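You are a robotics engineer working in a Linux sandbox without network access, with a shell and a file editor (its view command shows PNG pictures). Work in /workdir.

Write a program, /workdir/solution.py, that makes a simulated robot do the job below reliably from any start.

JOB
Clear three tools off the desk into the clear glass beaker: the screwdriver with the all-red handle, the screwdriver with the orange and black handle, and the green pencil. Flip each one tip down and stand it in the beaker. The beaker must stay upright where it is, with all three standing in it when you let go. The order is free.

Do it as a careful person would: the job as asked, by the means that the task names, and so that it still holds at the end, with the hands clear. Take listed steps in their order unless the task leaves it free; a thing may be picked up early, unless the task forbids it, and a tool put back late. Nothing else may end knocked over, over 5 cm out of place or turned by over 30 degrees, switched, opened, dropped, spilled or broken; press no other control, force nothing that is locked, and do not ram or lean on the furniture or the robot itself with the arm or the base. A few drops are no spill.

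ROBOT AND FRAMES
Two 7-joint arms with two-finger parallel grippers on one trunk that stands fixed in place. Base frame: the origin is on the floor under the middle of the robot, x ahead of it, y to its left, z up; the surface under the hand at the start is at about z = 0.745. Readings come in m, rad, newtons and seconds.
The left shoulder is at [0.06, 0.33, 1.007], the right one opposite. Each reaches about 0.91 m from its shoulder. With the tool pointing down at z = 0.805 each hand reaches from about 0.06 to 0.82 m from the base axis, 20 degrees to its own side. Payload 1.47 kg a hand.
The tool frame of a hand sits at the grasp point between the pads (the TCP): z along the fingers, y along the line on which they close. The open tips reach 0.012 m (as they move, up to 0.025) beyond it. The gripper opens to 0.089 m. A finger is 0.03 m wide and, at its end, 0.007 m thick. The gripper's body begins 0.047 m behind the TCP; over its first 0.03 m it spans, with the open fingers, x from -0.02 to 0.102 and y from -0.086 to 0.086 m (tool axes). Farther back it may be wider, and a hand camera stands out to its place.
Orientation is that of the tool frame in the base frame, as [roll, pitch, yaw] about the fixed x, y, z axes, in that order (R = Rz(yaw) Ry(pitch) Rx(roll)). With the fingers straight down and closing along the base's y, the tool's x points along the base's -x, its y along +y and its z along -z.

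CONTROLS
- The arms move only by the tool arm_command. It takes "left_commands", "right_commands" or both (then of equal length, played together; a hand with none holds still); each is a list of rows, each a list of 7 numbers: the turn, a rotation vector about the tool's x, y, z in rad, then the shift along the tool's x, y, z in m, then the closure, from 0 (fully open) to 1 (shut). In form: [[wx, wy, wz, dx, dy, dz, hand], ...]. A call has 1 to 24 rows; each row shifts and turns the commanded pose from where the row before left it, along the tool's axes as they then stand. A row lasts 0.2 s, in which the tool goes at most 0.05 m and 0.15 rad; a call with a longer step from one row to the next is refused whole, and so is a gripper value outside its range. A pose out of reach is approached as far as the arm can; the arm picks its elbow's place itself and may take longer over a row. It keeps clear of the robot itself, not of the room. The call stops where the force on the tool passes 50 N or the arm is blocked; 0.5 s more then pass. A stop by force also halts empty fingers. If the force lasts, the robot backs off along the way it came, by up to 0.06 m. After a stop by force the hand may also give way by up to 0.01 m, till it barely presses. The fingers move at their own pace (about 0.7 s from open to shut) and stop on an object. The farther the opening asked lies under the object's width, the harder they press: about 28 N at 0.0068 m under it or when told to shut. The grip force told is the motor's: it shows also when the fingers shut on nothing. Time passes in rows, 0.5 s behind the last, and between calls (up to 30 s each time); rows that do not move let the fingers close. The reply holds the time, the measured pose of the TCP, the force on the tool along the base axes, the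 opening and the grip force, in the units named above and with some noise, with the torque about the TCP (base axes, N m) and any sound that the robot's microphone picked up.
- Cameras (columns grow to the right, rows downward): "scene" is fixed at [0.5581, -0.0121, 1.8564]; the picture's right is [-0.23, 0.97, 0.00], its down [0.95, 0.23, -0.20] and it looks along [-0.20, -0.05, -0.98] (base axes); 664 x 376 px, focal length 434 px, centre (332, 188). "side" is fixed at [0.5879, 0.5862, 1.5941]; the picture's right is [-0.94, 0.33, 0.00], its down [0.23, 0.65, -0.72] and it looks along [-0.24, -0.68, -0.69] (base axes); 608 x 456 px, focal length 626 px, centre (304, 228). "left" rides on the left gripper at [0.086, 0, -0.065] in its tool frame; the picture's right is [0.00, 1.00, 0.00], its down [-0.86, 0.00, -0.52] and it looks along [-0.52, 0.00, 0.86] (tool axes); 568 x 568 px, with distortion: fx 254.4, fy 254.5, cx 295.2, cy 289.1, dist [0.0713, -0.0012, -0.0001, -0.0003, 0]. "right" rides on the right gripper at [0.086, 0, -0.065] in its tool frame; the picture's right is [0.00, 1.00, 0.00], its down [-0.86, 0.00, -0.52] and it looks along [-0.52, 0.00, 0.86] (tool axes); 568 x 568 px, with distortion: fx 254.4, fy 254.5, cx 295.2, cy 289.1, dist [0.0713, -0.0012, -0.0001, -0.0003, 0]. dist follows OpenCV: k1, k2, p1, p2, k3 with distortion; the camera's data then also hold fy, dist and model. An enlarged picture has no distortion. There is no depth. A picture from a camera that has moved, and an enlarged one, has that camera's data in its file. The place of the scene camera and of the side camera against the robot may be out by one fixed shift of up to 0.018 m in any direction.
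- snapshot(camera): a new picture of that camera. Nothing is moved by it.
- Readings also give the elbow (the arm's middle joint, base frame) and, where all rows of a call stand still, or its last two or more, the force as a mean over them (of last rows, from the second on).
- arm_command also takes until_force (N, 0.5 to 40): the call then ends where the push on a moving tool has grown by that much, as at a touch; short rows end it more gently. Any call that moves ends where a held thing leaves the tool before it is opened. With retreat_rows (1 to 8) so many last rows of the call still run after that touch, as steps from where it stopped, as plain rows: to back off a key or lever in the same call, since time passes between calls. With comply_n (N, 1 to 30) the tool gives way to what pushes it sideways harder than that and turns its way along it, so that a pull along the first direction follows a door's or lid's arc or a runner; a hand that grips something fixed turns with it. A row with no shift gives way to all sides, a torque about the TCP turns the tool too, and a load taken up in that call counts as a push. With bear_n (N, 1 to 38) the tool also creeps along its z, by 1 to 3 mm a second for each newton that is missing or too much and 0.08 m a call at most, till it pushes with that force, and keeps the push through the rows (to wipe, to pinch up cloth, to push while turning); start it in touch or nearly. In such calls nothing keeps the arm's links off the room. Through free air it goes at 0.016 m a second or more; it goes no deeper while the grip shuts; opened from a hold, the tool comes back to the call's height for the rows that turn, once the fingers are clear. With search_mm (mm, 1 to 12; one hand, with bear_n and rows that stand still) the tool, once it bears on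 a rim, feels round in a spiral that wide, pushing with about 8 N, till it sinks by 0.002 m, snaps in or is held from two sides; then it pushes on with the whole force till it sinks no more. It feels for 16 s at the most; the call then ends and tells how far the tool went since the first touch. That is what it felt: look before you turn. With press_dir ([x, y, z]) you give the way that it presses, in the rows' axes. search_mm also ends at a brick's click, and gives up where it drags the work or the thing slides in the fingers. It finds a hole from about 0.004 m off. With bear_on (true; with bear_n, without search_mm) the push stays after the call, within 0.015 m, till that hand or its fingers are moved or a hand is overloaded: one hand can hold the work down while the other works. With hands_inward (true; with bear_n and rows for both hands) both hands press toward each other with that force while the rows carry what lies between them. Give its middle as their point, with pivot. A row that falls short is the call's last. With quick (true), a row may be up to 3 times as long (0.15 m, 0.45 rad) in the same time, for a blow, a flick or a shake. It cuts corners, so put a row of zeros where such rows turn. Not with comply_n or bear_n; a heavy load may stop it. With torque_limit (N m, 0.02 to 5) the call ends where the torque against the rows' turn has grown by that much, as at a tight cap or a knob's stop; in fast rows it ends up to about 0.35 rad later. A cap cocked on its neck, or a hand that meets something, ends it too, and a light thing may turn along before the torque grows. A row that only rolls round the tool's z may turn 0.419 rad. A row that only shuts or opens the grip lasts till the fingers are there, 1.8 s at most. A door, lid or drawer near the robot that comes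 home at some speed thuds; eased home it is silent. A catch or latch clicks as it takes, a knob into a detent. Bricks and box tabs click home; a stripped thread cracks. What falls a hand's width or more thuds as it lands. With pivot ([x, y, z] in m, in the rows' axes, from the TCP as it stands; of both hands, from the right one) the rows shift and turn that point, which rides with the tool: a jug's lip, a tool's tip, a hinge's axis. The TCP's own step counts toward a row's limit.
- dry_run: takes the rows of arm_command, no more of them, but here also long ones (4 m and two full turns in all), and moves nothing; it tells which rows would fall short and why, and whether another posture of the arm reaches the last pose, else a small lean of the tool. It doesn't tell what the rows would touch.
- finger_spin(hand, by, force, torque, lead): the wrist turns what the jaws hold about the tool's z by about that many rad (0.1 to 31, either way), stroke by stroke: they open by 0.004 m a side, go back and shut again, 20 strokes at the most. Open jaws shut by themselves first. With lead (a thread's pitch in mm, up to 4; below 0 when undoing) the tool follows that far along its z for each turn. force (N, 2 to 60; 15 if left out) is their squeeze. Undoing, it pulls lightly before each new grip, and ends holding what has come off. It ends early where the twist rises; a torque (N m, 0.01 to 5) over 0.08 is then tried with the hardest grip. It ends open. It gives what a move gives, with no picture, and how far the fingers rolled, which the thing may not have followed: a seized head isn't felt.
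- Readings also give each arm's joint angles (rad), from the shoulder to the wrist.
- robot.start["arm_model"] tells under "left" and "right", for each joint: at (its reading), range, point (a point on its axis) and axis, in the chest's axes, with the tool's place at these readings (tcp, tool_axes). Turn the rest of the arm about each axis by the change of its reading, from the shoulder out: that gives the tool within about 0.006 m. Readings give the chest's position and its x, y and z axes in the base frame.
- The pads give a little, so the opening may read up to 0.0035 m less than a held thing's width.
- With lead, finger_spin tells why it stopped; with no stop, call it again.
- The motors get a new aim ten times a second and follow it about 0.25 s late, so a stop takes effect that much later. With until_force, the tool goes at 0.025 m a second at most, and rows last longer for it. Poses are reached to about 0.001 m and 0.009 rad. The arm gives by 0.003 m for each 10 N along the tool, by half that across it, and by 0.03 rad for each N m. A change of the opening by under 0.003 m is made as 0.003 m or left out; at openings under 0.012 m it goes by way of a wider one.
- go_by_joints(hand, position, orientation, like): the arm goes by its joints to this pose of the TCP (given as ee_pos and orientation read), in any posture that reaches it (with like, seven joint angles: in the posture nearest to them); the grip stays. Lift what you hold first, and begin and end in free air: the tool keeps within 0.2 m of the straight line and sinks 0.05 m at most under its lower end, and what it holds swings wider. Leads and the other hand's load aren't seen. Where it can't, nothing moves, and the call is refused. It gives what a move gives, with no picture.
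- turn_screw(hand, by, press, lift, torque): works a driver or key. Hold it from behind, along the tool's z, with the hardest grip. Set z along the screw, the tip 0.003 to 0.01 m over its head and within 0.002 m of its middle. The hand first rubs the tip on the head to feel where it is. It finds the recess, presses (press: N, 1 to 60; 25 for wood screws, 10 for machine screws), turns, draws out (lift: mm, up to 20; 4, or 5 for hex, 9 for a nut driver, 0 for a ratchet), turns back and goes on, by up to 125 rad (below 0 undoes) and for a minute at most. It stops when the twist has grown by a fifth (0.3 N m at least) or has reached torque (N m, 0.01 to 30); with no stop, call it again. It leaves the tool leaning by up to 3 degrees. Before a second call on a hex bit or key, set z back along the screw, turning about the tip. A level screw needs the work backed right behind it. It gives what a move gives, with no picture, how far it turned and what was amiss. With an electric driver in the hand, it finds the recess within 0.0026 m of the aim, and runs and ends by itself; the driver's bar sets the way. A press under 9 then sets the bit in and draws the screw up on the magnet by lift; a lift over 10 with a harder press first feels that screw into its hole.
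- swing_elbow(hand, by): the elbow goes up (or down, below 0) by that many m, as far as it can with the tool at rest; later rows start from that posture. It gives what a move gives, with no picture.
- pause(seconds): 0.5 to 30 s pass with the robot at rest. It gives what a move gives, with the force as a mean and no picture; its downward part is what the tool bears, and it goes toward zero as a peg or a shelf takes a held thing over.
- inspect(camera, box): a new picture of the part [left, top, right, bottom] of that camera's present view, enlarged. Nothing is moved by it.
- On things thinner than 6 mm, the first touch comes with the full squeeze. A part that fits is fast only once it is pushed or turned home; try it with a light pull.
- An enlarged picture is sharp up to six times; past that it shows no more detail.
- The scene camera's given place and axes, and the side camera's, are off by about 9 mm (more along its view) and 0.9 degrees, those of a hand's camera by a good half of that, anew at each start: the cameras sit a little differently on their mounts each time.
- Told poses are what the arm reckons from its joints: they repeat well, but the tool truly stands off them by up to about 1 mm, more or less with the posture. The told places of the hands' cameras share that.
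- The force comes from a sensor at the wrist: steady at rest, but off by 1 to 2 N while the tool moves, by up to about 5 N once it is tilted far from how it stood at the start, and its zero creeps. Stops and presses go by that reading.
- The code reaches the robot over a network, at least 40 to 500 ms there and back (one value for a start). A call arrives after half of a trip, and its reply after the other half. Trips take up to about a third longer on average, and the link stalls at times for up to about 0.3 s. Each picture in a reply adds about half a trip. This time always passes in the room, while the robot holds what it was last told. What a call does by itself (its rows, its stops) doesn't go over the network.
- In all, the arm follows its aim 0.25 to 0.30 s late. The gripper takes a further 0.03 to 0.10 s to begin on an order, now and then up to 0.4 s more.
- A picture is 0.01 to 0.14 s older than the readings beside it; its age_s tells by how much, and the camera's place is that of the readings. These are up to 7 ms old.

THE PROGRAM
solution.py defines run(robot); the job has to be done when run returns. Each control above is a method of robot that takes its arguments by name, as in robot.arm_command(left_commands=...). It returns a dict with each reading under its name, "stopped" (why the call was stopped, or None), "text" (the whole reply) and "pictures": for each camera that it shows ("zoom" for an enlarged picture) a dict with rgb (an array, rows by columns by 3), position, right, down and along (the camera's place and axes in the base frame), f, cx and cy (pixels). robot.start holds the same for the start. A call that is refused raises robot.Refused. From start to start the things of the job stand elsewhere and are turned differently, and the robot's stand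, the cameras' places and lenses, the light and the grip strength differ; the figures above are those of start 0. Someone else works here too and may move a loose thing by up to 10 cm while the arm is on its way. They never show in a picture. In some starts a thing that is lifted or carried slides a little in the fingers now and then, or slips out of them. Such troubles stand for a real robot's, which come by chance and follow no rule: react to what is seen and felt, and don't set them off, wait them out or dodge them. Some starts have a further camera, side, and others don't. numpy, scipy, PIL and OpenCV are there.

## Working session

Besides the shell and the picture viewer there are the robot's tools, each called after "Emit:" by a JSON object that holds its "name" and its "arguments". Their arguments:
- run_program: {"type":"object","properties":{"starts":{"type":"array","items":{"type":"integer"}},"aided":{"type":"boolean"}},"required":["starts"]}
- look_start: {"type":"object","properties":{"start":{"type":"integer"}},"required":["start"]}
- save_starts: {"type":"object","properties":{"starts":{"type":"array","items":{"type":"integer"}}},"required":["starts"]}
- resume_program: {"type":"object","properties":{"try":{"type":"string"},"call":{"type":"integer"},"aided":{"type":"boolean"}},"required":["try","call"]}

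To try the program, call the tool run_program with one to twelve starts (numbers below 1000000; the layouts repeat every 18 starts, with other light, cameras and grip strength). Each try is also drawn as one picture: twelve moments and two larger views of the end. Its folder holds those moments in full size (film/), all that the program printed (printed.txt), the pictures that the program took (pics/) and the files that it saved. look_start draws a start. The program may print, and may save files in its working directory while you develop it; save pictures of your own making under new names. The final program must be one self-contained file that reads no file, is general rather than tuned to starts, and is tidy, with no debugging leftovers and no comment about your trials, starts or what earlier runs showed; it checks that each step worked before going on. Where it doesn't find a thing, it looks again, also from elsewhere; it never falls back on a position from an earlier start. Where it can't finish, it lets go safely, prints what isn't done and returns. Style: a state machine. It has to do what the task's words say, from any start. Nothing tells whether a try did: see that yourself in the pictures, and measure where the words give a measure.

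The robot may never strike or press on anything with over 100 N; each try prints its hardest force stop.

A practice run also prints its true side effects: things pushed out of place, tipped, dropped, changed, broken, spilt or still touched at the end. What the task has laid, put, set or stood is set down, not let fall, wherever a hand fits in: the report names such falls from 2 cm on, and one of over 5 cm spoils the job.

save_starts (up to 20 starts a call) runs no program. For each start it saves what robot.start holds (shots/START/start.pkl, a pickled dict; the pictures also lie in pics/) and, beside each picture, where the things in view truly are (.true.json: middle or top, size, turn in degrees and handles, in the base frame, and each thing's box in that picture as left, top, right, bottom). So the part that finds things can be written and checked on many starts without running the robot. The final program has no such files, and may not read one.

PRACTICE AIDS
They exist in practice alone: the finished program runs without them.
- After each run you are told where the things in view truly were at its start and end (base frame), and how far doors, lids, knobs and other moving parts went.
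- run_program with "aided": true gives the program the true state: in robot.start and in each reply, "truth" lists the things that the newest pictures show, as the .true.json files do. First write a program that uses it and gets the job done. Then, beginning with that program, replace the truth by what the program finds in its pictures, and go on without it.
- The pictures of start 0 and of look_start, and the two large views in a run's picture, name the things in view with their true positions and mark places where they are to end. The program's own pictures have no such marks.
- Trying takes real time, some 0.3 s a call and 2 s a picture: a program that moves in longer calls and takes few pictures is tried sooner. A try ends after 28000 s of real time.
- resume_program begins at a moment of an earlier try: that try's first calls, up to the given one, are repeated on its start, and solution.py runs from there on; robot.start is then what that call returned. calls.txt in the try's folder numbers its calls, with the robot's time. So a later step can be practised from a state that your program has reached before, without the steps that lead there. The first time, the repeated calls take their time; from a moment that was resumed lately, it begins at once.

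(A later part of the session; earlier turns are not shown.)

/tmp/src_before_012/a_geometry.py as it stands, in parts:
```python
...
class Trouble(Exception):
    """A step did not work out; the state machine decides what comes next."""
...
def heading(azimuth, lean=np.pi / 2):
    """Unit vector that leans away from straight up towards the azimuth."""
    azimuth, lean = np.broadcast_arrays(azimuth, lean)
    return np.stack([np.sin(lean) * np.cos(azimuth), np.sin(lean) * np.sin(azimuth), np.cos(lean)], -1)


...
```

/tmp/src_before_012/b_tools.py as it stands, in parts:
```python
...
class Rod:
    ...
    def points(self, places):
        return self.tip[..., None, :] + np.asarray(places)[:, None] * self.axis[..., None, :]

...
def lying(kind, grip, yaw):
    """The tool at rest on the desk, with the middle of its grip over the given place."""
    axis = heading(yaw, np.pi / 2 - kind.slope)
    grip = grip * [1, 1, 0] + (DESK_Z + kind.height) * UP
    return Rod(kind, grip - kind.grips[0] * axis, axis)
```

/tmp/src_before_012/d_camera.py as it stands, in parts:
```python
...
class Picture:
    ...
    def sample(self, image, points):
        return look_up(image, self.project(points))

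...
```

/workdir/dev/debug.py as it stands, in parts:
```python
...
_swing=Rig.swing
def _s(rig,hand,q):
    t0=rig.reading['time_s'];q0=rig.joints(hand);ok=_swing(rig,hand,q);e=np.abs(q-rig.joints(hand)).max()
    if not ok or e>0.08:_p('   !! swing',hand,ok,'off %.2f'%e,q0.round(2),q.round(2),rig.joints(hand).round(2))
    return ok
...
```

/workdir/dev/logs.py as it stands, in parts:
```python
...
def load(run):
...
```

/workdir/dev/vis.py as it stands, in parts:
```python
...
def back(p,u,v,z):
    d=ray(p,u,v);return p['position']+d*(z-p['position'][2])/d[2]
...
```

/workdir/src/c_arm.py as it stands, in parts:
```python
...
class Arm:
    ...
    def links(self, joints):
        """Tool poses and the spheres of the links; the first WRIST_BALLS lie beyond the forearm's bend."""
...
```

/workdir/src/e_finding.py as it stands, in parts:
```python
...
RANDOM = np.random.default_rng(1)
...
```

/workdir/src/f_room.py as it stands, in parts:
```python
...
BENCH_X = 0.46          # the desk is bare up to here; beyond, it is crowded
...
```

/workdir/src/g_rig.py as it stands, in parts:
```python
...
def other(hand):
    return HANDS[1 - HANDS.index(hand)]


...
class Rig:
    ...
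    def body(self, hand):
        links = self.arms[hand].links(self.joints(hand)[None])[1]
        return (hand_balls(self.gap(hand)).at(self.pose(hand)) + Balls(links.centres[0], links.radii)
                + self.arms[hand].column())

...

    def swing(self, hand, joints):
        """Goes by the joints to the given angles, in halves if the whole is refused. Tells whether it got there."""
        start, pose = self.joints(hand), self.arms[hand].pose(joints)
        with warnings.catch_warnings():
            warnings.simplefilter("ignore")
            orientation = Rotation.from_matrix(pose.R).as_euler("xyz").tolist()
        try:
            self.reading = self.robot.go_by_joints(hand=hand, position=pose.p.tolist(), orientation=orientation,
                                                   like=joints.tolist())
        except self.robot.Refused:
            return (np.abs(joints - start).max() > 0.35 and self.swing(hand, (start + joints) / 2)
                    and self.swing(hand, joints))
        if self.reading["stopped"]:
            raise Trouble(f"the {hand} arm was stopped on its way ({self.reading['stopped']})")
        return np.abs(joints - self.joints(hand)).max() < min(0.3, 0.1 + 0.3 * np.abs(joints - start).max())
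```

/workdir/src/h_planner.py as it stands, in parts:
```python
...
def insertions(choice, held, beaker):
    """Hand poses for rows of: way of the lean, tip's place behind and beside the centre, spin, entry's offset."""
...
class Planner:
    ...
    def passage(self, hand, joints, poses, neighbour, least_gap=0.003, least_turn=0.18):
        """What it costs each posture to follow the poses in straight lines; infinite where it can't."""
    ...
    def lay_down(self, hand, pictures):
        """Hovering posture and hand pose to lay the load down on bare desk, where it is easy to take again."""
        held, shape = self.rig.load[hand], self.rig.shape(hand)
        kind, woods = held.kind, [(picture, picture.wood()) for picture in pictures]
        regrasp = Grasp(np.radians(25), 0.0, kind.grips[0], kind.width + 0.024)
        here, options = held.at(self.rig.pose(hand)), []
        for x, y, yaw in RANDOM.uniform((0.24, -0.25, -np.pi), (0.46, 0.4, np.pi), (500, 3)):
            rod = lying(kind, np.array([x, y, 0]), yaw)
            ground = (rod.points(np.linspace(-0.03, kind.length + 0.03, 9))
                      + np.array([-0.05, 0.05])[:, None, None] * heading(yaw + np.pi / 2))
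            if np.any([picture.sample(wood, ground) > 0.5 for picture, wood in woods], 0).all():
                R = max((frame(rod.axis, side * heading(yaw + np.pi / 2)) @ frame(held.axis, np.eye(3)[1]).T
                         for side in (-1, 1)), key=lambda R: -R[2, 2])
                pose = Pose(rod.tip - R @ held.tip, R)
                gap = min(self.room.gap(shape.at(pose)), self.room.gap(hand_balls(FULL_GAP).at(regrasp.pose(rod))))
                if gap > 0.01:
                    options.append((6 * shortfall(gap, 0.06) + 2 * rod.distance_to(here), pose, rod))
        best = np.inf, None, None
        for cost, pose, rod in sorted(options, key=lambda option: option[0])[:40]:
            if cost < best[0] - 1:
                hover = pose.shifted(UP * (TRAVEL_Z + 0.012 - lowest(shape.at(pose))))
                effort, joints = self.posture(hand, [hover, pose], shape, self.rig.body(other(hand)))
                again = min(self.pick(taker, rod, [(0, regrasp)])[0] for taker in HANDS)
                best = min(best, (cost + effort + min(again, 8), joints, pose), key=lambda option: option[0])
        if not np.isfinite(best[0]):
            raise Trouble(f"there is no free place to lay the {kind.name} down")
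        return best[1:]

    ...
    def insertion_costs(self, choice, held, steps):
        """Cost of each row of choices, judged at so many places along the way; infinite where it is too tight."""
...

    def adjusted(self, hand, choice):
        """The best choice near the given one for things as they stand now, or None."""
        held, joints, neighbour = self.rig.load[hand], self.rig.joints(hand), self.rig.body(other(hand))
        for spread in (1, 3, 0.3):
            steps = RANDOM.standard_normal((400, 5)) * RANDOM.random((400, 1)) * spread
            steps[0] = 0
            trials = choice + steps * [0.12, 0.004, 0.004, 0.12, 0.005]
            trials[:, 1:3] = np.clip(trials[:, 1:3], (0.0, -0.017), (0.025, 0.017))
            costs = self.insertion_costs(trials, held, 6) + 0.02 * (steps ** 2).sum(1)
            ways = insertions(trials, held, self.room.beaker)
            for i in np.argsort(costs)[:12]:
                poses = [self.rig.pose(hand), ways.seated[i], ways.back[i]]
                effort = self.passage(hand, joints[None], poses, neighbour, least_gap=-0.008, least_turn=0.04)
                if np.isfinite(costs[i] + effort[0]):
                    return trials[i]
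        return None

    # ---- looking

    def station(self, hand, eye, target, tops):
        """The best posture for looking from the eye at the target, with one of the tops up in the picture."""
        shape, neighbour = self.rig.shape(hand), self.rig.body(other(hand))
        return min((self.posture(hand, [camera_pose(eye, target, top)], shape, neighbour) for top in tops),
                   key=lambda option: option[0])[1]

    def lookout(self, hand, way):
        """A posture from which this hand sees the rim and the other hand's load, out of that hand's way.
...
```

```bash
cd /workdir && cat src/a_geometry.py src/b_tools.py src/c_arm.py src/f_room.py
```

```text
"""Stands two screwdrivers and a pencil tip down in a glass beaker."""
import warnings
from dataclasses import dataclass
from functools import cache
from itertools import product

import cv2
import numpy as np
from scipy import ndimage
from scipy.optimize import least_squares
from scipy.spatial.transform import Rotation

HANDS = ("left", "right")
UP = np.array([0.0, 0.0, 1.0])
DESK_Z = 0.745
FULL_GAP = 0.0887
CAMERA_IN_HAND = np.array([0.086, 0.0, -0.065])
CAMERA_AXES_IN_HAND = np.array([[0.0, -0.856, -0.517], [1.0, 0.0, 0.0], [0.0, -0.517, 0.856]])

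BEAKER_RADIUS = 0.035
BEAKER_INSIDE = 0.0325
RIM_Z = DESK_Z + 0.11
FLOOR_Z = DESK_Z + 0.01


class Trouble(Exception):
    """A step did not work out; the state machine decides what comes next."""


# ------------------------------------------------------------------ geometry

def unit(v):
    v = np.asarray(v, float)
    return v / np.maximum(np.linalg.norm(v, axis=-1, keepdims=True), 1e-12)


def heading(azimuth, lean=np.pi / 2):
    """Unit vector that leans away from straight up towards the azimuth."""
    azimuth, lean = np.broadcast_arrays(azimuth, lean)
    return np.stack([np.sin(lean) * np.cos(azimuth), np.sin(lean) * np.sin(azimuth), np.cos(lean)], -1)


def frame(z, x):
    """Rotation with the given z axis and its x axis as near to x as possible."""
    z = unit(z)
    x = unit(x - z * np.sum(x * z, -1, keepdims=True))
    return np.stack([x, np.cross(z, x), z], -1)


def turn(axis, angle):
    skew = np.cross(np.eye(3), axis)
    angle = np.asarray(angle, float)[..., None, None]
    return np.eye(3) + np.sin(angle) * skew + (1 - np.cos(angle)) * (skew @ skew)


def rotvec(matrix):
    return Rotation.from_matrix(matrix).as_rotvec()


def wrap(angle):
    return (angle + np.pi) % (2 * np.pi) - np.pi


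@dataclass
class Pose:
    """A frame (or a stack of frames) in the base frame."""
    p: np.ndarray
    R: np.ndarray

    def __getitem__(self, index):
        return Pose(self.p[index], self.R[index])

    def shifted(self, by):
        return Pose(self.p + by, self.R)

    def place(self, points):
        return self.p[..., None, :] + points @ np.swapaxes(self.R, -1, -2)

    def towards(self, other, share):
        swing = Rotation.from_rotvec(share * rotvec(self.R.T @ other.R)).as_matrix()
        return Pose(self.p + share * (other.p - self.p), self.R @ swing)

    def steps_to(self, other, shift, angle):
        count = max(np.linalg.norm(other.p - self.p) / shift, np.linalg.norm(rotvec(self.R.T @ other.R)) / angle)
        count = max(1, int(np.ceil(count)))
        return [self.towards(other, (i + 1) / count) for i in range(count)]


def stacked(poses):
    return Pose(np.array([pose.p for pose in poses]), np.array([pose.R for pose in poses]))


@dataclass
class Balls:
    """A body as a set of spheres; the centres may carry leading axes for many placements."""
    centres: np.ndarray
    radii: np.ndarray

    def __add__(self, other):
        return Balls(np.concatenate([self.centres, other.centres], -2), np.concatenate([self.radii, other.radii]))

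    def __getitem__(self, which):
        return Balls(self.centres[..., which, :], self.radii[which])

    def at(self, pose):
        return Balls(pose.place(self.centres), self.radii)

    def gap_to(self, other):
        """Smallest distance to one fixed set of spheres, for each placement."""
        if not len(other.radii):
            return np.ones(self.centres.shape[:-2])
        flat = self.centres.reshape(-1, 3).astype(np.float32)
        fixed = other.centres.astype(np.float32)
        nearest = np.empty(len(flat), np.float32)
        for i in range(0, len(flat), 20000):
            part = flat[i:i + 20000]
            squares = (fixed ** 2).sum(1)[:, None] + (part ** 2).sum(1) - 2 * fixed @ part.T
            nearest[i:i + 20000] = (np.sqrt(np.maximum(squares, 0)) - other.radii[:, None].astype(np.float32)).min(0)
        return (nearest.reshape(self.centres.shape[:-1]) - self.radii).min(-1)


NO_BALLS = Balls(np.zeros((0, 3)), np.zeros(0))


# ------------------------------------------------------------------ the tools

GREEN, RED, ORANGE, PINK, DARK, PLAIN = range(6)


@dataclass(frozen=True)
class Kind:
    """One of the tools. Places on it are distances from its tip."""
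    name: str
    outline: tuple    # (place, radius)
    bands: tuple      # (from, to, colour); the first one tells this tool from other things
    grips: tuple      # where the fingers may take it to stand it in the beaker, best first
    holds: tuple      # where they may take it just to move it, best first
    width: float      # the opening that holds it
    height: float     # of its axis over the desk at the grip, as it lies
    slope: float

    @property
    def length(self):
        return self.outline[-1][0]

    def radius(self, place):
        return np.interp(place, *zip(*self.outline))


PENCIL = Kind("green pencil",
              outline=((0, 0.0006), (0.014, 0.0036), (0.173, 0.0036)),
              bands=((0.0145, 0.150, GREEN), (0.151, 0.163, PLAIN), (0.164, 0.173, PINK)),
              grips=(0.14, 0.13, 0.15), holds=(0.09, 0.06, 0.12, 0.035, 0.145),
              width=0.007, height=0.0036, slope=0.0)
RED_DRIVER = Kind("red screwdriver",
                  outline=((0, 0.002), (0.013, 0.0033), (0.071, 0.0035), (0.074, 0.0105), (0.080, 0.0108),
                           (0.087, 0.0071), (0.097, 0.0071), (0.132, 0.0108), (0.177, 0.0108), (0.187, 0.0085),
                           (0.191, 0.006)),
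                  bands=((0.074, 0.191, RED), (0.014, 0.071, RED)),
                  grips=(0.15, 0.14, 0.16), holds=(0.135, 0.125, 0.115, 0.15, 0.165),
                  width=0.023, height=0.0105, slope=0.0)
ORANGE_DRIVER = Kind("orange and black screwdriver",
                     outline=((0, 0.0015), (0.006, 0.003), (0.099, 0.003), (0.100, 0.0095), (0.103, 0.012),
                              (0.108, 0.013), (0.120, 0.0121), (0.127, 0.0126), (0.148, 0.016), (0.192, 0.016),
                              (0.198, 0.0148), (0.202, 0.0115), (0.204, 0.007)),
                     bands=((0.100, 0.124, ORANGE), (0.124, 0.186, DARK), (0.186, 0.204, ORANGE), (0.0, 0.097, PLAIN)),
                     grips=(0.16, 0.152, 0.168), holds=(0.155, 0.14, 0.17, 0.185),
                     width=0.033, height=0.016, slope=0.045)
KINDS = (PENCIL, ORANGE_DRIVER, RED_DRIVER)


@dataclass
class Rod:
    """A tool's place (or a stack of places): its tip, and the direction from there to its end."""
    kind: Kind
    tip: np.ndarray
    axis: np.ndarray

    def __getitem__(self, index):
        return Rod(self.kind, self.tip[index], self.axis[index])

    def points(self, places):
        return self.tip[..., None, :] + np.asarray(places)[:, None] * self.axis[..., None, :]

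    def grip(self):
        return self.tip + self.kind.grips[0] * self.axis

    def balls(self, step=0.007):
        places = np.arange(0.002, self.kind.length - 0.002, step)
        return Balls(self.points(places), self.kind.radius(places))

    def at(self, pose):
        return Rod(self.kind, pose.p + pose.R @ self.tip, pose.R @ self.axis)

    def seen_from(self, pose):
        return Rod(self.kind, (self.tip - pose.p) @ pose.R, self.axis @ pose.R)

    def distance_to(self, other):
        ends = (0, self.kind.length)
        return np.linalg.norm(self.points(ends) - other.points(ends), axis=-1).max()


def lying(kind, grip, yaw):
    """The tool at rest on the desk, with the middle of its grip over the given place."""
    axis = heading(yaw, np.pi / 2 - kind.slope)
    grip = grip * [1, 1, 0] + (DESK_Z + kind.height) * UP
    return Rod(kind, grip - kind.grips[0] * axis, axis)


# ------------------------------------------------------------------ the robot's body

def finger_reach(gap):
    """How far the finger tips stand beyond the TCP; they swing forward as they shut."""
    return np.sqrt(0.055 ** 2 - (gap / 2 - 0.009) ** 2) - 0.030


def hand_balls(gap):
    """The gripper and its camera in the tool frame; the first FINGER_BALLS are the finger plates."""
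    tip, half = finger_reach(gap), gap / 2
    rows = [(x, side * (half + out), tip - back, radius) for side in (-1, 1) for x in (-0.01, 0.0, 0.01)
            for out, back, radius in ((0.004, 0.005, 0.006), (0.007, 0.017, 0.0075), (0.007, 0.029, 0.0075))]
    for side in (-1, 1):
        knuckle, back = 0.0435 + 0.39 * gap, 0.069 + 0.17 * gap
        rows += [(x, side * (half + 0.007), tip - 0.045, 0.011) for x in (-0.006, 0.006)]
        rows += [(0, side * (half + 0.023), tip - 0.059, 0.011), (0, side * knuckle, tip - back, 0.011),
                 (0, side * (knuckle / 2 + 0.02), -0.074, 0.012), (0, side * 0.026, -0.072, 0.027),
                 (0, side * 0.021, -0.1, 0.031), (0, side * 0.012, -0.13, 0.038)]
        rows += [(x, side * y, -0.057, 0.011) for x in (-0.013, 0.013) for y in (0.013, 0.042)]
    rows += [(0, 0, -0.072, 0.027), (-0.043, 0, -0.1, 0.026), (0.046, 0, -0.117, 0.009), (0.06, 0, -0.108, 0.009),
             (0.074, 0, -0.098, 0.009), (0.092, 0, -0.078, 0.022), (0, 0, -0.165, 0.046), (0, 0, -0.205, 0.042),
             (0, 0, -0.245, 0.045)]
    rows = np.array(rows)
    return Balls(rows[:, :3], rows[:, 3])


FINGER_BALLS = 18


class Arm:
    """Kinematics of one arm, from the model that the robot gives."""

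    def __init__(self, start, hand):
        model = start["arm_model"][hand]
        origin, axes = np.array(start["chest position"]), np.array(start["chest axes"])
        self.zero = np.array(model["at"])
        self.low, self.high = np.array(model["range"]).T
        self.points = origin + np.array(model["point"]) @ axes
        self.axes = unit(np.array(model["axis"]) @ axes)
        self.tcp = origin + np.array(model["tcp"]) @ axes
        self.tool = Rotation.from_matrix((np.array(model["tool_axes"]) @ axes).T).as_matrix()
        upright, points, axes = self.forward(np.zeros((1, 7)))
        self.shoulder = points[0, 0]
        self.upper, self.fore = points[0, 3] - self.shoulder, points[0, 4] - points[0, 3]
        self.last, self.upright = upright.p[0] - points[0, 4], upright.R[0]
        self.signs = np.sign(axes[0].sum(1))

    def forward(self, joints):
        """Tool poses, and a point and the direction of each joint's axis, for rows of joint angles."""
        R, t = np.tile(np.eye(3), (len(joints), 1, 1)), np.zeros((len(joints), 3))
        points, axes = [], []
        for j in range(7):
            points.append(R @ self.points[j] + t)
            axes.append(R @ self.axes[j])
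            R = R @ turn(self.axes[j], joints[:, j] - self.zero[j])
            t = points[-1] - R @ self.points[j]
        return Pose(R @ self.tcp + t, R @ self.tool), np.stack(points, 1), np.stack(axes, 1)

    def pose(self, joints):
        return self.forward(joints[None])[0][0]

    def postures(self, pose, margin=0.2):
        """All sets of joint angles that reach the pose, in steps of the last joint (closed form)."""
        side = np.array([0.0, 1.0, 0.0])
        roll = np.tile(np.arange(self.low[6] + margin, self.high[6] - margin, 0.06), 2)
        branch = np.repeat([1.0, -1.0], len(roll) // 2)
        wrist_axes = pose.R @ self.upright.T @ turn(UP, -roll)
        reach = pose.p - wrist_axes @ self.last - self.shoulder
        a, b = np.linalg.norm(self.upper), np.linalg.norm(self.fore)
        cosine = ((reach ** 2).sum(1) - a * a - b * b) / (2 * a * b)
        bend = (np.arccos(np.clip(cosine, -1, 1)) + np.arctan2(self.upper[0], self.upper[2])
                - np.arctan2(self.fore[0], self.fore[2]))
        folded = self.upper + turn(side, bend) @ self.fore
        slant = bend - np.arctan2(folded[:, 0], folded[:, 2])
        along, hinge = unit(reach), wrist_axes[:, :, 1]
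        share = (along * hinge).sum(1)
        across = hinge - share[:, None] * along
        swivel = -share / (np.linalg.norm(across, axis=1) * np.tan(slant) + 1e-12)
        across = unit(across)
        sine = branch * np.sqrt(np.maximum(1 - swivel ** 2, 0))
        out = swivel[:, None] * across + sine[:, None] * np.cross(along, across)
        forearm = np.cos(slant)[:, None] * along + np.sin(slant)[:, None] * out
        elbow_axis = np.cross(along, out)
        fore_axes = np.stack([np.cross(elbow_axis, forearm), elbow_axis, forearm], -1)
        U, W = fore_axes @ turn(side, -bend), np.swapaxes(fore_axes, 1, 2) @ wrist_axes
        joints = np.stack([np.arctan2(U[:, 1, 2], U[:, 0, 2]), np.arccos(np.clip(U[:, 2, 2], -1, 1)),
                           np.arctan2(U[:, 2, 1], -U[:, 2, 0]), bend, np.arctan2(-W[:, 0, 1], W[:, 1, 1]),
                           np.arctan2(-W[:, 2, 0], W[:, 2, 2]), roll], 1)
        joints = joints[(np.abs(cosine) < 0.93) & (np.abs(swivel) < 1)]
        mirrored = wrap(joints * [1, -1, 1, 1, 1, 1, 1] + [np.pi, 0, np.pi, 0, 0, 0, 0])
        joints = np.concatenate([joints, mirrored]) * self.signs
        return joints[self.room_left(joints) > margin]

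    def room_left(self, joints):
        return np.minimum(joints - self.low, self.high - joints).min(-1)

    def awkwardness(self, joints):
        """Low for a raised elbow, an unturned wrist and joints far from their ends."""
        near_end = np.maximum(0.6 - np.minimum(joints - self.low, self.high - joints), 0)
        return (0.25 * joints[:, 0] ** 2 + 0.6 * joints[:, 2] ** 2 + 0.1 * joints[:, 4] ** 2
                + 1.5 * np.maximum(0.5 - joints[:, 5], 0) + 4 * (near_end ** 2).sum(1))

    def follow(self, joints, poses):
        """Joint angles (postures x poses x 7) along a tool path, and which postures get through smoothly."""
        track, fine = [], np.ones(len(joints), bool)
        for pose in poses:
            before = joints
            for _ in range(3):
                tool, points, axes = self.forward(joints)
                error = np.c_[pose.p - tool.p, 0.3 * rotvec(pose.R @ np.swapaxes(tool.R, 1, 2))]
                J = np.concatenate([np.cross(axes, tool.p[:, None] - points), 0.3 * axes], 2)
                damped = np.swapaxes(J, 1, 2) @ J + 1e-4 * np.eye(6)
                joints = joints + (J @ np.linalg.solve(damped, error[..., None]))[..., 0]
            fine &= (np.linalg.norm(error, axis=1) < 0.002) & (np.abs(joints - before).max(1) < 0.35)
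            track.append(joints)
        return np.stack(track, 1), fine

    def links(self, joints):
        """Tool poses and the spheres of the links; the first WRIST_BALLS lie beyond the forearm's bend."""
        tool, points, axes = self.forward(joints)
        shoulder, top, elbow, wrist = points[:, 0], points[:, 2], points[:, 3], points[:, 4]
        knee = wrist + axes[:, 4] * ((elbow - wrist) * axes[:, 4]).sum(1, keepdims=True)
        neck = tool.p - 0.22 * tool.R[:, :, 2]
        chain = [(wrist, neck, 0.5, 0.05), (wrist, knee, 0.0, 0.062), (wrist, knee, 0.2, 0.055),
                 (wrist, knee, 0.4, 0.055), (wrist, knee, 0.6, 0.06), (wrist, knee, 0.8, 0.07),
                 (knee, elbow, 0.5, 0.08), (knee, elbow, 1.0, 0.085), (top, shoulder, 0.2, 0.07),
                 (top, shoulder, 0.5, 0.07), (top, shoulder, 0.8, 0.09)]
        centres = np.stack([a + share * (b - a) for a, b, share, _ in chain], 1)
        return tool, Balls(centres, np.array([link[3] for link in chain]))

    def column(self):
        drops = np.array([0.0, 0.06, 0.12, 0.18, 0.24])
        return Balls(self.shoulder - drops[:, None] * UP, np.array([0.1, 0.08, 0.065, 0.065, 0.07]))


WRIST_BALLS = 4


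def in_view(gap):
    """The parts of a hand that stand in its own camera's way."""
    balls = hand_balls(gap)
    palm = Balls(np.array([[0.012, y, -0.066] for y in np.linspace(-0.045, 0.045, 7)]), np.full(7, 0.029))
    return balls[balls.centres[:, 0] < 0.04] + palm


# ------------------------------------------------------------------ what stands in the way

BENCH_X = 0.46          # the desk is bare up to here; beyond, it is crowded
CLUTTER_Z = 0.935       # nothing on it is taller
TRAVEL_Z = 0.975        # on long moves the arms and their loads stay above this
POLE = np.array([-0.1, 0.0])


class Clutter:
    """An upper bound of what stands on the crowded part of the desk: all that no picture has shown to be free."""
    STEP = 0.005
    LOW = np.array([0.36, -0.75, DESK_Z + 0.005])
    SHAPE = np.array([140, 300, 64])

    def __init__(self):
        self.levels = int((CLUTTER_Z - self.LOW[2]) / self.STEP) + 1
        cells = np.indices((*self.SHAPE[:2], self.levels), np.float32)
        self.cells = (self.LOW + self.STEP * np.moveaxis(cells, 0, -1)).astype(np.float32)
        self.taken = self.cells[..., 0] > BENCH_X
        self.measure()

    def carve(self, pictures, rods):
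        """Frees all that lies on a line of sight to bare wood, and the places of the tools lying there."""
        for picture in pictures:
            wood = picture.wood()
            for taken, cells in zip(self.taken, self.cells):
                taken &= picture.sample(wood, cells) < 0.9
        for rod in rods:
            balls = rod.balls(0.004)
            footprint = Balls(self.cells[:, :, :1] * [1, 1, 0], np.zeros(1))
            self.taken[footprint.gap_to(Balls(balls.centres * [1, 1, 0], balls.radii)) < 0.007, :12] = False
        self.measure()

    def measure(self):
        pieces = ndimage.label(self.taken, np.ones((3, 3, 3)))[0]
        real = np.bincount(pieces.ravel()) > 400
        real[pieces[..., 0]] = True
        solid = np.zeros(self.SHAPE, bool)
        solid[..., :self.levels] = np.logical_or.accumulate((self.taken & real[pieces])[..., ::-1], 2)[..., ::-1]
        self.distance = (self.STEP * ndimage.distance_transform_edt(~solid)).astype(np.float32)

    def gap(self, balls):
        cells = np.moveaxis((balls.centres - self.LOW) / self.STEP, -1, 0)
        distance = ndimage.map_coordinates(self.distance, cells, order=1, mode="nearest")
        return (distance - balls.radii).min(-1)


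class Room:
    """All that is known to stand on the desk."""

    def __init__(self):
        self.clutter = Clutter()
        self.beaker = None
        self.lying, self.standing = {}, {}

    def place_beaker(self, centre):
        """Takes the beaker, with all that stands in it, to be at this place now."""
        self.standing = {kind: Rod(kind, rod.tip + centre - self.beaker, rod.axis)
                         for kind, rod in self.standing.items()}
        self.beaker = centre

    def tools(self, without=None):
        rods = [*self.lying.values(), *self.standing.values()]
        return sum((rod.balls() for rod in rods if rod.kind is not without), NO_BALLS)

    def glass_gap(self, balls):
        if self.beaker is None:
            return np.ones(balls.centres.shape[:-2])
        out = np.linalg.norm(balls.centres[..., :2] - self.beaker[:2], axis=-1)
        beside = np.maximum(np.maximum(out - BEAKER_RADIUS, BEAKER_INSIDE - out), 0)
        return (np.hypot(beside, np.maximum(balls.centres[..., 2] - RIM_Z, 0)) - balls.radii).min(-1)

    def gap(self, balls, without=None):
        """How far each placement of the spheres keeps from all that stands on the desk."""
        return np.minimum.reduce([self.clutter.gap(balls), self.glass_gap(balls), balls.gap_to(self.tools(without))])


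def lowest(balls):
    return (balls.centres[..., 2] - balls.radii).min(-1)
```

```bash
cd /workdir && cat dev/debug.py dev/sum.sh dev/t32.py dev/t22.py dev/logs.py; ls runs | tail
```

```text
# ================= DEBUG (practice only)
import pickle, time, resource
np.set_printoptions(precision=4,suppress=True,linewidth=190)
_TRUE={PENCIL:'pencil',RED_DRIVER:'insulated screwdriver',ORANGE_DRIVER:'cross screwdriver'}
_F=[None]
def _p(*a):
    if _F[0] is None:_F[0]=open('debug.txt','w')
    print(*a,file=_F[0],flush=True)
_D={'T':{},'log':[],'job':None,'fresh':set()}
class _Spy:
    def __init__(s,robot):
        s.robot=robot;s.start=robot.start;s.Refused=robot.Refused;s.n=0;s.see(robot.start)
    def see(s,r):
        for t in r.get('truth',[]):
            o=_D['T'].get(t['name']);_D['T'][t['name']]=t
            if o and t['name'] not in _TRUE.values() and np.linalg.norm(np.array(o['centre'])-t['centre'])>0.0025 and 'corners' not in t and 'valve' not in t['name'] and 'shield' not in t['name']:_p('   !! moved',t['name'],o['centre'],t['centre'],t.get('tilt'))
    def __getattr__(s,name):
        f=getattr(s.robot,name)
        def g(**k):
            try:r=f(**k)
            except s.Refused as e:_p('   !! refused',name,e);raise
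            s.n+=1
            if name=='dry_run':
                if 'short' in r['text']:_p('   !! dry',r['text'][:200])
                return r
            if name=='snapshot':s.see(r);_D['fresh']={t['name'] for t in r.get('truth',[])}
            if r.get('stopped'):
                h=k.get('hand') or ('left' if 'left_commands' in k else 'right');_p('   call',s.n,'stopped:',r['stopped'][:90],r[h+'_contact_force'],r[h+'_finger_gap'])
            ex=[l for l in r['text'].split('\n') if any(w in l.lower() for w in ('sound','thud','short','heard'))]
            if ex:_p('   call',s.n,'text:',ex)
            return r
        return g
def _err(rod):
    t=_D['T'].get(_TRUE[rod.kind])
    if not t:return ''
    mid=rod.tip+rod.axis*rod.kind.length/2
    return f"{rod.kind.name[:3]} err {((mid-t['centre'])*1000).round(1)} lean {np.degrees(np.arccos(rod.axis[2])):.0f} az {np.degrees(np.arctan2(rod.axis[1],rod.axis[0])):.0f} (true tilt {t['tilt']} foot {t['foot_top_z'][0]})"
def _berr(j):
    t=_D['T'].get('glass beaker');b=j.room.beaker
    return '' if not t or b is None else f"beaker err {((b-t['centre'])[:2]*1000).round(1)}"
def _wrap(name):
    f=getattr(Job,name)
    def g(j,*a):
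        t0=time.process_time();n0=j.rig.robot.n
        _D['state']=name
        try:r=f(j,*a)
        except Exception as e:_p('   TROUBLE',name,repr(e));raise
        finally:_p(f"[{name}] calls {n0+1}-{j.rig.robot.n} t={j.rig.reading['time_s']:.0f} cpu={time.process_time()-t0:.1f} mem={resource.getrusage(0).ru_maxrss//1000}")
        if name=='survey':_p('   ',j.room.beaker,_berr(j),[_err(r) or k.name for k,r in j.room.lying.items()],'standing',[_err(r) or k.name for k,r in j.room.standing.items()])
        if name=='choose' and r.__name__=='reach':_p('   ',j.kind.name[:3],j.hand,np.degrees([j.grasp.tilt,j.grasp.roll]),round(j.grasp.place,3),round(j.grasp.opening,3),j.grasp.camera,'gap %.4f'%j.planner.grasp_gap(j.grasp,j.room.lying[j.kind]),'carries',j.carries)
        if name=='take':_p('    gap',j.rig.gap(j.hand),'held',j.rig.load[j.hand].tip,j.rig.load[j.hand].axis)
        if name=='lift':_p('    held',j.rig.load[j.hand].tip,j.rig.load[j.hand].axis,_err(j.rig.load[j.hand].at(j.rig.pose(j.hand))))
        if name=='insert':_p('    choice',j.choice,'tip',j.rig.load[j.hand].at(j.rig.pose(j.hand)).tip-j.room.beaker,'cost',j.planner.insertion_costs(j.choice[None],j.rig.load[j.hand],6))
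        if name=='check':_p('   ',_berr(j),[_err(r) or (k.name[:3],r.tip-j.room.beaker,r.axis) for k,r in j.room.standing.items()])
        return r
    g.__name__=name;setattr(Job,name,g)
for _n in 'survey search choose reach take lift carry aim insert release check set_aside recover give_up finish'.split():_wrap(_n)
_watch=Job.watch
def _w(j):
    ok=_watch(j);L=j.rig.load[j.hand];pics=_D['last'];rod=L.at(j.rig.pose(j.hand))
    _p('    watch',ok,L.tip,L.axis,_err(rod),_berr(j),'marks',evidence(rod,pics)[1].round(2),[round(beaker_quality(j.room.beaker,[p],j.room.tools()+rod.balls()),2) for p in pics])
    return ok
Job.watch=_w
_again=Job.find_again
def _a(j,rod,pics):
    r=_again(j,rod,pics);_p('    again',r and _err(r),r and 'q %.2f d %.4f'%(quality(r,pics),r.distance_to(rod)));return r
Job.find_again=_a
_look=Rig.look
def _l(rig,hand):
    p=_look(rig,hand);j=_D['job']
    _D['log'].append(_plain((rig.robot.n,p,hand,dict(_D['T']),set(_D['fresh']),{h:(rig.pose(h),rig.gap(h),rig.load[h],rig.joints(h)) for h in HANDS},j.room.beaker,dict(j.room.lying),dict(j.room.standing),_D.get('state'))))
    _D['last']=_D.get('last',[])[-1:]+[p]
    return p
Rig.look=_l
def _plain(x):
    if isinstance(x,Rod):return ('rod',x.kind.name,x.tip,x.axis)
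    if isinstance(x,Pose):return ('pose',x.p,x.R)
    if isinstance(x,Kind):return x.name
    if isinstance(x,Picture):return ('pic',x.lens.offset,x.lens.wood,x.body.centres,x.body.radii,x.own.centres,x.own.radii)
    if isinstance(x,dict):return {_plain(k):_plain(v) for k,v in x.items()}
    if isinstance(x,(list,tuple)):return [_plain(v) for v in x]
    return x
_swing=Rig.swing
def _s(rig,hand,q):
    t0=rig.reading['time_s'];q0=rig.joints(hand);ok=_swing(rig,hand,q);e=np.abs(q-rig.joints(hand)).max()
    if not ok or e>0.08:_p('   !! swing',hand,ok,'off %.2f'%e,q0.round(2),q.round(2),rig.joints(hand).round(2))
    return ok
Rig.swing=_s
_adj=Job.adjust
def _ad(j):
    ok=_adj(j)
    if not ok:
        h=j.hand;w=j.way();q=j.rig.joints(h);arm=j.rig.arms[h];tr,fine=arm.follow(q[None],densely([j.rig.pose(h),w.seated,w.back],0.025));wh,g=j.planner.self_gap(h,tr[0],hand_balls(0.04)[-3:],j.rig.body(other(h)))
        _p('   !! adjust failed',j.choice,j.planner.insertion_costs(j.choice[None],j.rig.load[h],6),fine,arm.room_left(tr).min(),g.min(),j.room.gap(wh).min(),j.room.gap(wh[3:]).min(),lowest(wh).min())
    return ok
Job.adjust=_ad
def run(robot):
    _D['T'].clear();_D['log'].clear()
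    j=_D['job']=Job(_Spy(robot))
    try:j.run()
    finally:pickle.dump((_D['log']),open('log.pkl','wb'))
#!/bin/bash
# short digest of runs: dev/sum.sh 010
cd /workdir
for d in runs/$1_start*; do echo "== $d"; grep -h "TROUBLE\|!!\|text:\|watch False\|^\[survey\|^\[set_aside\|^\[finish\|^\[give\|carries" $d/debug.txt | cut -c1-150 | sed 's/calls //'; tail -2 $d/printed.txt | cut -c1-200; done
exec(open('dev/t22.py').read().split("if __name__=='__main__':\n  for r,st")[0])
for r in sys.argv[1:]:
    st=int(r.split('start')[1])%18;P=load(r);ns=[(p.n,[h for h in HANDS if p.hands[h][2]][0]) for p in P if p.state=='lift']
    ns=[(n,h) for (n,h) in ns if [q for q in P if q.n>n][0].state=='aim']
    _,p,rig,room,pl=restore(r,st,ns[0][0])
    for n,h in ns:
        p=[q for q in P if q.n==n][0];room.beaker=p.beaker;room.lying=dict(p.lying);room.standing=dict(p.standing)
        for hh in HANDS:
            pose,gap,load_,q=p.hands[hh];setq(rig,hh,np.array(q),gap);rig.load[hh]=load_
        held=rig.load[h];c,ch,q2=pl.insertion(h,held,rig.joints(h),rig.body(other(h)))
        if not np.isfinite(c):print(r,n,h,'NO INSERTION');continue
        setq(rig,h,q2);way=insertions(ch[None],held,room.beaker)[0];t0=time.time();w=pl.lookout(other(h),way);t1=time.time()
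        if w is None:print(r,n,h,'NO LOOKOUT');continue
        pose=rig.arms[other(h)].pose(w);eye=pose.place(CAMERA_IN_HAND[None])[0];d=eye-room.beaker-0.1*UP
        try:R=len(pl.route(other(h),w,False))
        except Trouble:R='NO ROUTE'
        print(r,n,h,held.kind.name[:3],'cost %.1f side %.2f dist %.2f lean %.2f az %.0f awk %.1f t %.1f'%(c,abs(unit(eye-room.beaker-0.17*UP)@way.entry.R[:,1]),np.linalg.norm(d),np.arccos(unit(d)[2]),np.degrees(np.arctan2(d[1],d[0])),rig.arms[other(h)].awkwardness(w[None])[0],t1-t0),R,flush=True)
exec(open('dev/logs.py').read());exec(open('dev/t15.py').read().split("if __name__")[0].split('\n',1)[1])
def restore(r,st,n):
    P=load(r);rig=Rig(fake(st));room=Room();pl=Planner(rig,room);p=[q for q in P if q.n==n][0];room.beaker=p.beaker;room.lying=dict(p.lying);room.standing=dict(p.standing);room.clutter.carve(P[:6],room.lying.values())
    for h in HANDS:
        pose,gap,load_,q=p.hands[h];setq(rig,h,np.array(q),gap);rig.load[h]=load_
    return P,p,rig,room,pl
if __name__=='__main__':
  for r,st,n,h in (('010_start29',11,109,'left'),('010_start34',16,88,'left')):
    P,p,rig,room,pl=restore(r,st,n);arm=rig.arms[h];q=rig.joints(h);print(q,arm.room_left(q),arm.low,arm.high)
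    pose=rig.pose(h);poses=[pose,pose.shifted(-0.12*UP),pose.shifted(-0.12*UP-0.07*pose.R[:,2]),pose.shifted(0.0*UP-0.07*pose.R[:,2])]
    track,fine=arm.follow(q[None],densely(poses,0.025));flat=track[0]
    whole,gap=pl.self_gap(h,flat,hand_balls(0.04)[-3:],rig.body(other(h)))
    print(fine,arm.room_left(flat).round(2),'\nself',gap.round(3),'\nnb',whole.gap_to(rig.body(other(h))).round(3),'\nroom',room.gap(whole).round(3),room.gap(whole[3:]).round(3),lowest(whole).round(3))
exec(open('dev/common.py').read())
from PIL import Image
KN={k.name:k for k in KINDS}
def un(x):
    if isinstance(x,(tuple,list)) and x and isinstance(x[0],str) and x[0]=='rod':return Rod(KN[x[1]],x[2],x[3])
    if isinstance(x,(tuple,list)) and x and isinstance(x[0],str) and x[0]=='pose':return Pose(x[1],x[2])
    if isinstance(x,dict):return {KN.get(k,k):un(v) for k,v in x.items()}
    if isinstance(x,list):return [un(v) for v in x]
    return x
def load(run):
    L=pickle.load(open(f'runs/{run}/log.pkl','rb'));files=sorted(f for f in glob.glob(f'runs/{run}/pics/*.png') if '/000_' not in f and 'zoom' not in f)
    lens={h:Lens() for h in HANDS};out=[]
    for e,f in zip(L,files):
        n,meta,hand,T,fresh,hands,beaker,ly,st=e[:9];assert hand in f,(f,hand)
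        d=json.load(open(f[:-3]+'json'));d['rgb']=np.array(Image.open(f).convert('RGB'))
        lens[hand].offset,lens[hand].wood=meta[1],meta[2]
        p=Picture(d,lens[hand],Balls(meta[3],meta[4]),Balls(meta[5],meta[6]))
        p.n,p.hand,p.T,p.fresh,p.hands,p.beaker,p.lying,p.standing,p.file=n,hand,T,fresh,un(hands),beaker,un(ly),un(st),f
        p.state=e[9] if len(e)>9 else None
        out.append(p)
    return out
def outline(p,rod,zoom=2,box=None):
    im=cv2.resize(p.rgb,None,fx=zoom,fy=zoom,interpolation=cv2.INTER_CUBIC)[...,::-1].copy()
    pl=np.arange(0,rod.kind.length+1e-4,0.002);c=rod.points(pl);v=p.camera().p-c;a=unit(np.cross(rod.axis,v));r=rod.kind.radius(pl)[:,None]
    for s in (-1,1):
        for q in (p.project(c+s*r*a)+.5)*zoom-.5:cv2.circle(im,tuple(np.round(q*8).astype(int)),6,(255,255,0),-1,cv2.LINE_AA,3)
    for b in rod.kind.bands:
        for pp in b[:2]:
            cc=rod.points([pp])[0];ac=unit(np.cross(rod.axis,p.camera().p-cc));f=np.cross(ac,rod.axis);t=np.linspace(-1.57,1.57,13)[:,None]
            for q in (p.project(cc+rod.kind.radius(pp)*(np.cos(t)*f+np.sin(t)*ac))+.5)*zoom-.5:cv2.circle(im,tuple(np.round(q*8).astype(int)),6,(255,0,255),-1,cv2.LINE_AA,3)
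    if box is not None:
        m=p.project(rod.points([box[0]]))[0]*zoom;w,h=box[1:];x=int(np.clip(m[0]-w/2,0,im.shape[1]-w));y=int(np.clip(m[1]-h/2,0,im.shape[0]-h));im=im[y:y+h,x:x+w]
    return im
012_start60
012_start62
013_start51
014_start51
015_start51
015_start54
015_start66
015_start67
015_start69
015_start72
```

```bash
cd /workdir && python3 - <<'E'
import re
p='src/h_planner.py';s=open(p).read()
old="""        for x, y, yaw in RANDOM.uniform((0.24, -0.25, -np.pi), (0.46, 0.4, np.pi), (500, 3)):
            rod = lying(kind, np.array([x, y, 0]), yaw)
            ground = (rod.points(np.linspace(-0.03, kind.length + 0.03, 9))
                      + np.array([-0.05, 0.05])[:, None, None] * heading(yaw + np.pi / 2))
            if np.any([picture.sample(wood, ground) > 0.5 for picture, wood in woods], 0).all():
"""
new="""        for x, y, yaw in RANDOM.uniform((0.24, -0.25, -np.pi), (BENCH_X - 0.05, 0.4, np.pi), (600, 3)):
            rod = lying(kind, np.array([x, y, 0]), yaw)
            ground = (rod.points(np.linspace(-0.03, kind.length + 0.03, 9))
                      + np.array([-0.05, 0.05])[:, None, None] * heading(yaw + np.pi / 2))
            bare = np.any([picture.sample(wood, ground) > 0.5 for picture, wood in woods], 0).all()
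            if bare and ground[..., 0].max() < BENCH_X + 0.03:
"""
assert old in s;s=s.replace(old,new)
old=s[s.index("    def adjusted(self, hand, choice):"):s.index("    # ---- looking\n")]
new='''    def adjusted(self, hand, choice):
        """The best choice near the given one for things as they stand now, or None."""
        held, joints, neighbour = self.rig.load[hand], self.rig.joints(hand), self.rig.body(other(hand))
        for spread in (1, 3, 0.3):
            steps = RANDOM.standard_normal((400, 5)) * RANDOM.random((400, 1)) * spread
            steps[0] = 0
            trials, change = choice + steps * [0.12, 0.004, 0.004, 0.12, 0.005], (steps ** 2).sum(1)
            trials[:, 1:3] = np.clip(trials[:, 1:3], (0.0, -0.017), (0.025, 0.017))
            costs = self.insertion_costs(trials, held, 6) + 0.02 * change
            ways, best = insertions(trials, held, self.room.beaker), (np.inf, None)
            for i in np.union1d(np.argsort(costs)[:10], np.argsort(costs + 100 * change)[:3]):
                if np.isfinite(costs[i]):
                    poses = [self.rig.pose(hand), ways.seated[i], ways.back[i]]
                    effort = self.passage(hand, joints[None], poses, neighbour, least_gap=-0.008, least_turn=0.04)
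                    best = min(best, (costs[i] + effort[0], trials[i]), key=lambda option: option[0])
            if np.isfinite(best[0]):
                break
        return best[1]

'''
s=s.replace(old,new);open(p,'w').write(s)
p='src/g_rig.py';s=open(p).read()
old=s[s.index("    def swing(self, hand, joints):"):]
new='''    def swing(self, hand, joints, halvings=4):
        """Goes by the joints to the given angles, in halves if the whole is refused. Tells whether it got there."""
        arm, start = self.arms[hand], self.joints(hand)
        pose = arm.pose(joints)
        with warnings.catch_warnings():
            warnings.simplefilter("ignore")
            orientation = Rotation.from_matrix(pose.R).as_euler("xyz").tolist()
        try:
            self.reading = self.robot.go_by_joints(hand=hand, position=pose.p.tolist(), orientation=orientation,
                                                   like=joints.tolist())
        except self.robot.Refused:
            return (halvings > 0 and self.swing(hand, (start + joints) / 2, halvings - 1)
                    and self.swing(hand, joints, halvings - 1))
        if self.reading["stopped"]:
            raise Trouble(f"the {hand} arm was stopped on its way ({self.reading['stopped']})")
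        wanted, reached = arm.links(np.array([joints, self.joints(hand)]))[1].centres
        return (np.linalg.norm(self.pose(hand).p - pose.p) < 0.02 and np.linalg.norm(wanted - reached, axis=1).max() < 0.04
                and np.abs(joints - self.joints(hand)).max() < 1)
'''
s=s.replace(old,new);open(p,'w').write(s)
p='dev/debug.py';s=open(p).read()
s=s.replace("def _s(rig,hand,q):","def _s(rig,hand,q,*a):").replace("ok=_swing(rig,hand,q);","ok=_swing(rig,hand,q,*a);")
open(p,'w').write(s)
E
grep -h "swing" runs/01[0-5]*/debug.txt | cut -c1-220 | head -30
```

```text
    swing loaded [ 0.33 -0.15  1.01] [ 0.55 -0.12  1.14] dq 3.8 t 6.0
    swing loaded [0.27 0.19 1.01] [0.32 0.29 1.02] dq 0.5 t 1.9
    swing loaded [ 0.3  -0.03  1.01] [0.44 0.19 1.14] dq 0.6 t 2.3
    swing loaded [ 0.42 -0.1   1.14] [ 0.44 -0.03  1.16] dq 0.7 t 1.6
    swing loaded [ 0.36 -0.19  1.01] [0.7  0.05 1.04] dq 1.7 t 3.2
    swing loaded [ 0.33 -0.04  1.02] [0.41 0.07 1.11] dq 0.9 t 2.5
    swing loaded [ 0.41 -0.21  1.1 ] [ 0.5  -0.04  1.11] dq 0.4 t 2.0
    swing loaded [ 0.46 -0.21  1.1 ] [ 0.5  -0.21  1.16] dq 0.4 t 1.2
    swing loaded [ 0.39 -0.21  1.14] [ 0.46 -0.2   1.16] dq 0.3 t 1.9
    swing loaded [ 0.24 -0.12  1.02] [0.48 0.11 1.13] dq 3.4 t 6.1
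    swing loaded [0.11 0.15 1.01] [0.21 0.21 1.08] dq 0.4 t 2.9
    swing loaded [0.21 0.15 1.08] [0.37 0.21 1.16] dq 1.0 t 2.4
    swing loaded [ 0.4  -0.14  1.02] [ 0.63 -0.13  1.04] dq 1.0 t 3.7
    swing loaded [ 0.37 -0.16  1.02] [ 0.43 -0.15  1.11] dq 0.4 t 2.4
    swing loaded [ 0.34 -0.16  1.11] [0.43 0.03 1.15] dq 1.0 t 2.4
    swing loaded [ 0.27 -0.    1.01] [0.51 0.08 1.13] dq 4.2 t 7.1
    swing loaded [0.35 0.12 1.01] [0.36 0.26 1.13] dq 1.0 t 3.4
    swing loaded [0.36 0.07 1.13] [0.36 0.12 1.15] dq 0.7 t 1.8
    swing loaded [0.36 0.04 1.16] [0.37 0.07 1.17] dq 0.2 t 1.7
    swing loaded [ 0.52 -0.18  1.01] [0.65 0.13 1.07] dq 1.5 t 4.5
    swing loaded [0.36 0.13 1.01] [0.52 0.19 1.07] dq 1.9 t 3.2
    swing loaded [0.36 0.24 1.01] [0.42 0.39 1.1 ] dq 0.4 t 2.4
    swing loaded [0.42 0.17 1.1 ] [0.46 0.39 1.13] dq 0.6 t 1.7
    swing loaded [ 0.26 -0.13  1.13] [0.45 0.17 1.22] dq 0.6 t 1.8
    swing loaded [ 0.25 -0.13  1.13] [ 0.32 -0.1   1.22] dq 0.3 t 1.3
    swing loaded [ 0.25 -0.22  1.01] [ 0.35 -0.02  1.13] dq 2.7 t 4.9
    swing loaded [0.22 0.02 1.01] [0.35 0.06 1.17] dq 3.5 t 5.3
    swing loaded [ 0.38 -0.18  1.01] [0.64 0.12 1.03] dq 2.0 t 3.5
    swing loaded [ 0.34 -0.09  1.01] [0.39 0.15 1.11] dq 1.0 t 2.7
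    swing loaded [ 0.24 -0.15  1.11] [ 0.34 -0.09  1.14] dq 0.8 t 1.7
```

```bash
cd /workdir && grep -h "!! swing" runs/01[0-5]*/debug.txt | cut -c1-220 | head -30
```

```text
   !! swing right True off 0.11 [ 0.28 -0.26  0.22  1.98  0.05  1.42  2.06] [ 0.06  0.13  0.18  1.73 -0.22  1.    0.87] [ 0.16  0.13  0.07  1.73 -0.2   1.    0.85]
   !! swing left True off 0.09 [ 0.08 -0.49  0.05  2.42  0.56  1.33 -1.88] [ 0.3   0.07  0.04  1.62  0.68  1.7  -0.23] [ 0.22  0.08  0.13  1.62  0.67  1.7  -0.23]
   !! swing left True off 0.10 [ 0.72  0.13  0.11  1.44 -0.5   1.31 -2.22] [ 1.43  0.13 -0.34  1.81 -1.16  0.82 -1.47] [ 1.34  0.12 -0.24  1.81 -1.18  0.83 -1.46]
   !! swing left True off 0.09 [ 0.93  0.24  0.22  1.66 -1.22  0.96 -1.52] [ 0.7   0.06  0.24  1.81 -0.93  1.25 -1.66] [ 0.78  0.06  0.15  1.81 -0.93  1.25 -1.66]
   !! swing left False off 0.39 [ 0.78  0.06  0.15  1.81 -0.93  1.25 -1.66] [ 0.39 -0.03  0.55  1.83 -0.43  1.23 -1.8 ] [ 0.78 -0.02  0.17  1.82 -0.44  1.24 -1.79]
   !! swing left False off 0.35 [ 0.78 -0.02  0.17  1.82 -0.44  1.24 -1.79] [ 0.39  0.01  0.49  1.81  0.08  1.36 -2.05] [ 0.74  0.01  0.14  1.81  0.08  1.36 -2.06]
   !! swing left False off 0.23 [ 0.74  0.01  0.14  1.81  0.08  1.36 -2.06] [ 0.47  0.04  0.33  1.83  0.08  1.31 -2.14] [ 0.69  0.04  0.1   1.83  0.09  1.31 -2.15]
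   !! swing left True off 0.12 [ 0.39  0.07  0.4   1.78  0.11  1.34 -1.93] [ 0.28  0.06  0.53  1.84  0.14  1.33 -2.01] [ 0.4   0.05  0.41  1.84  0.15  1.32 -2.01]
   !! swing right True off 0.12 [ 0.12 -0.53 -0.28  2.54  0.75  1.65 -2.49] [ 0.6   0.13  0.08  1.82  0.58  1.42 -1.89] [ 0.48  0.14  0.2   1.81  0.56  1.42 -1.88]
   !! swing right True off 0.14 [ 0.13 -0.33  0.25  2.37 -0.63  0.63  1.41] [ 0.49 -0.06 -0.12  2.03 -0.18  0.72 -0.09] [ 0.34 -0.06  0.02  2.03 -0.16  0.72 -0.1 ]
   !! swing left True off 0.10 [-0.32 -0.61  0.24  2.39 -1.7  -0.38  1.62] [-0.29 -0.62  0.23  2.38 -1.36 -0.1   1.55] [-0.31 -0.62  0.25  2.4  -1.25 -0.11  1.46]
   !! swing left True off 0.10 [-0.39 -0.6   0.26  2.4  -2.02 -0.67  1.68] [-0.29 -0.62  0.23  2.38 -1.36 -0.1   1.55] [-0.31 -0.62  0.25  2.4  -1.25 -0.11  1.46]
   !! swing left True off 0.10 [-0.48 -0.58  0.29  2.42 -2.71 -1.22  1.81] [-0.29 -0.62  0.23  2.38 -1.36 -0.1   1.55] [-0.31 -0.62  0.25  2.4  -1.25 -0.11  1.46]
   !! swing right True off 0.17 [ 0.13 -0.33  0.25  2.37 -0.64  0.62  1.4 ] [ 0.51 -0.06 -0.15  2.04 -0.18  0.71 -0.09] [ 0.34 -0.06  0.02  2.04 -0.17  0.71 -0.1 ]
   !! swing left True off 0.19 [ 0.51  0.15  1.    2.03 -1.34  1.62 -1.18] [ 0.51  0.03  0.59  1.92 -0.67  1.52  0.54] [ 0.32  0.03  0.78  1.92 -0.67  1.52  0.55]
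   !! swing left True off 0.11 [ 0.32  0.03  0.78  1.92 -0.67  1.52  0.55] [ 0.5  -0.09  0.18  1.82  0.01  1.42  2.25] [ 0.39 -0.09  0.29  1.81  0.01  1.43  2.25]
   !! swing left True off 0.12 [-0.44 -0.67 -0.19  2.22 -0.12  1.57 -2.16] [-0.33  0.1   0.58  2.    1.13  1.14 -0.45] [-0.22  0.09  0.47  2.    1.14  1.15 -0.45]
   !! swing right True off 0.10 [-0.24  0.46 -0.15  1.39  0.78  2.05 -1.24] [-0.57 -0.12 -0.18  2.24  0.8   1.85 -2.49] [-0.47 -0.13 -0.28  2.24  0.8   1.84 -2.49]
   !! swing left True off 0.16 [ 0.25 -0.32  0.19  2.09  0.62  1.25 -1.28] [ 0.84  0.02 -0.4   1.87  0.    0.66 -0.03] [ 0.68  0.03 -0.24  1.87  0.    0.67 -0.03]
```

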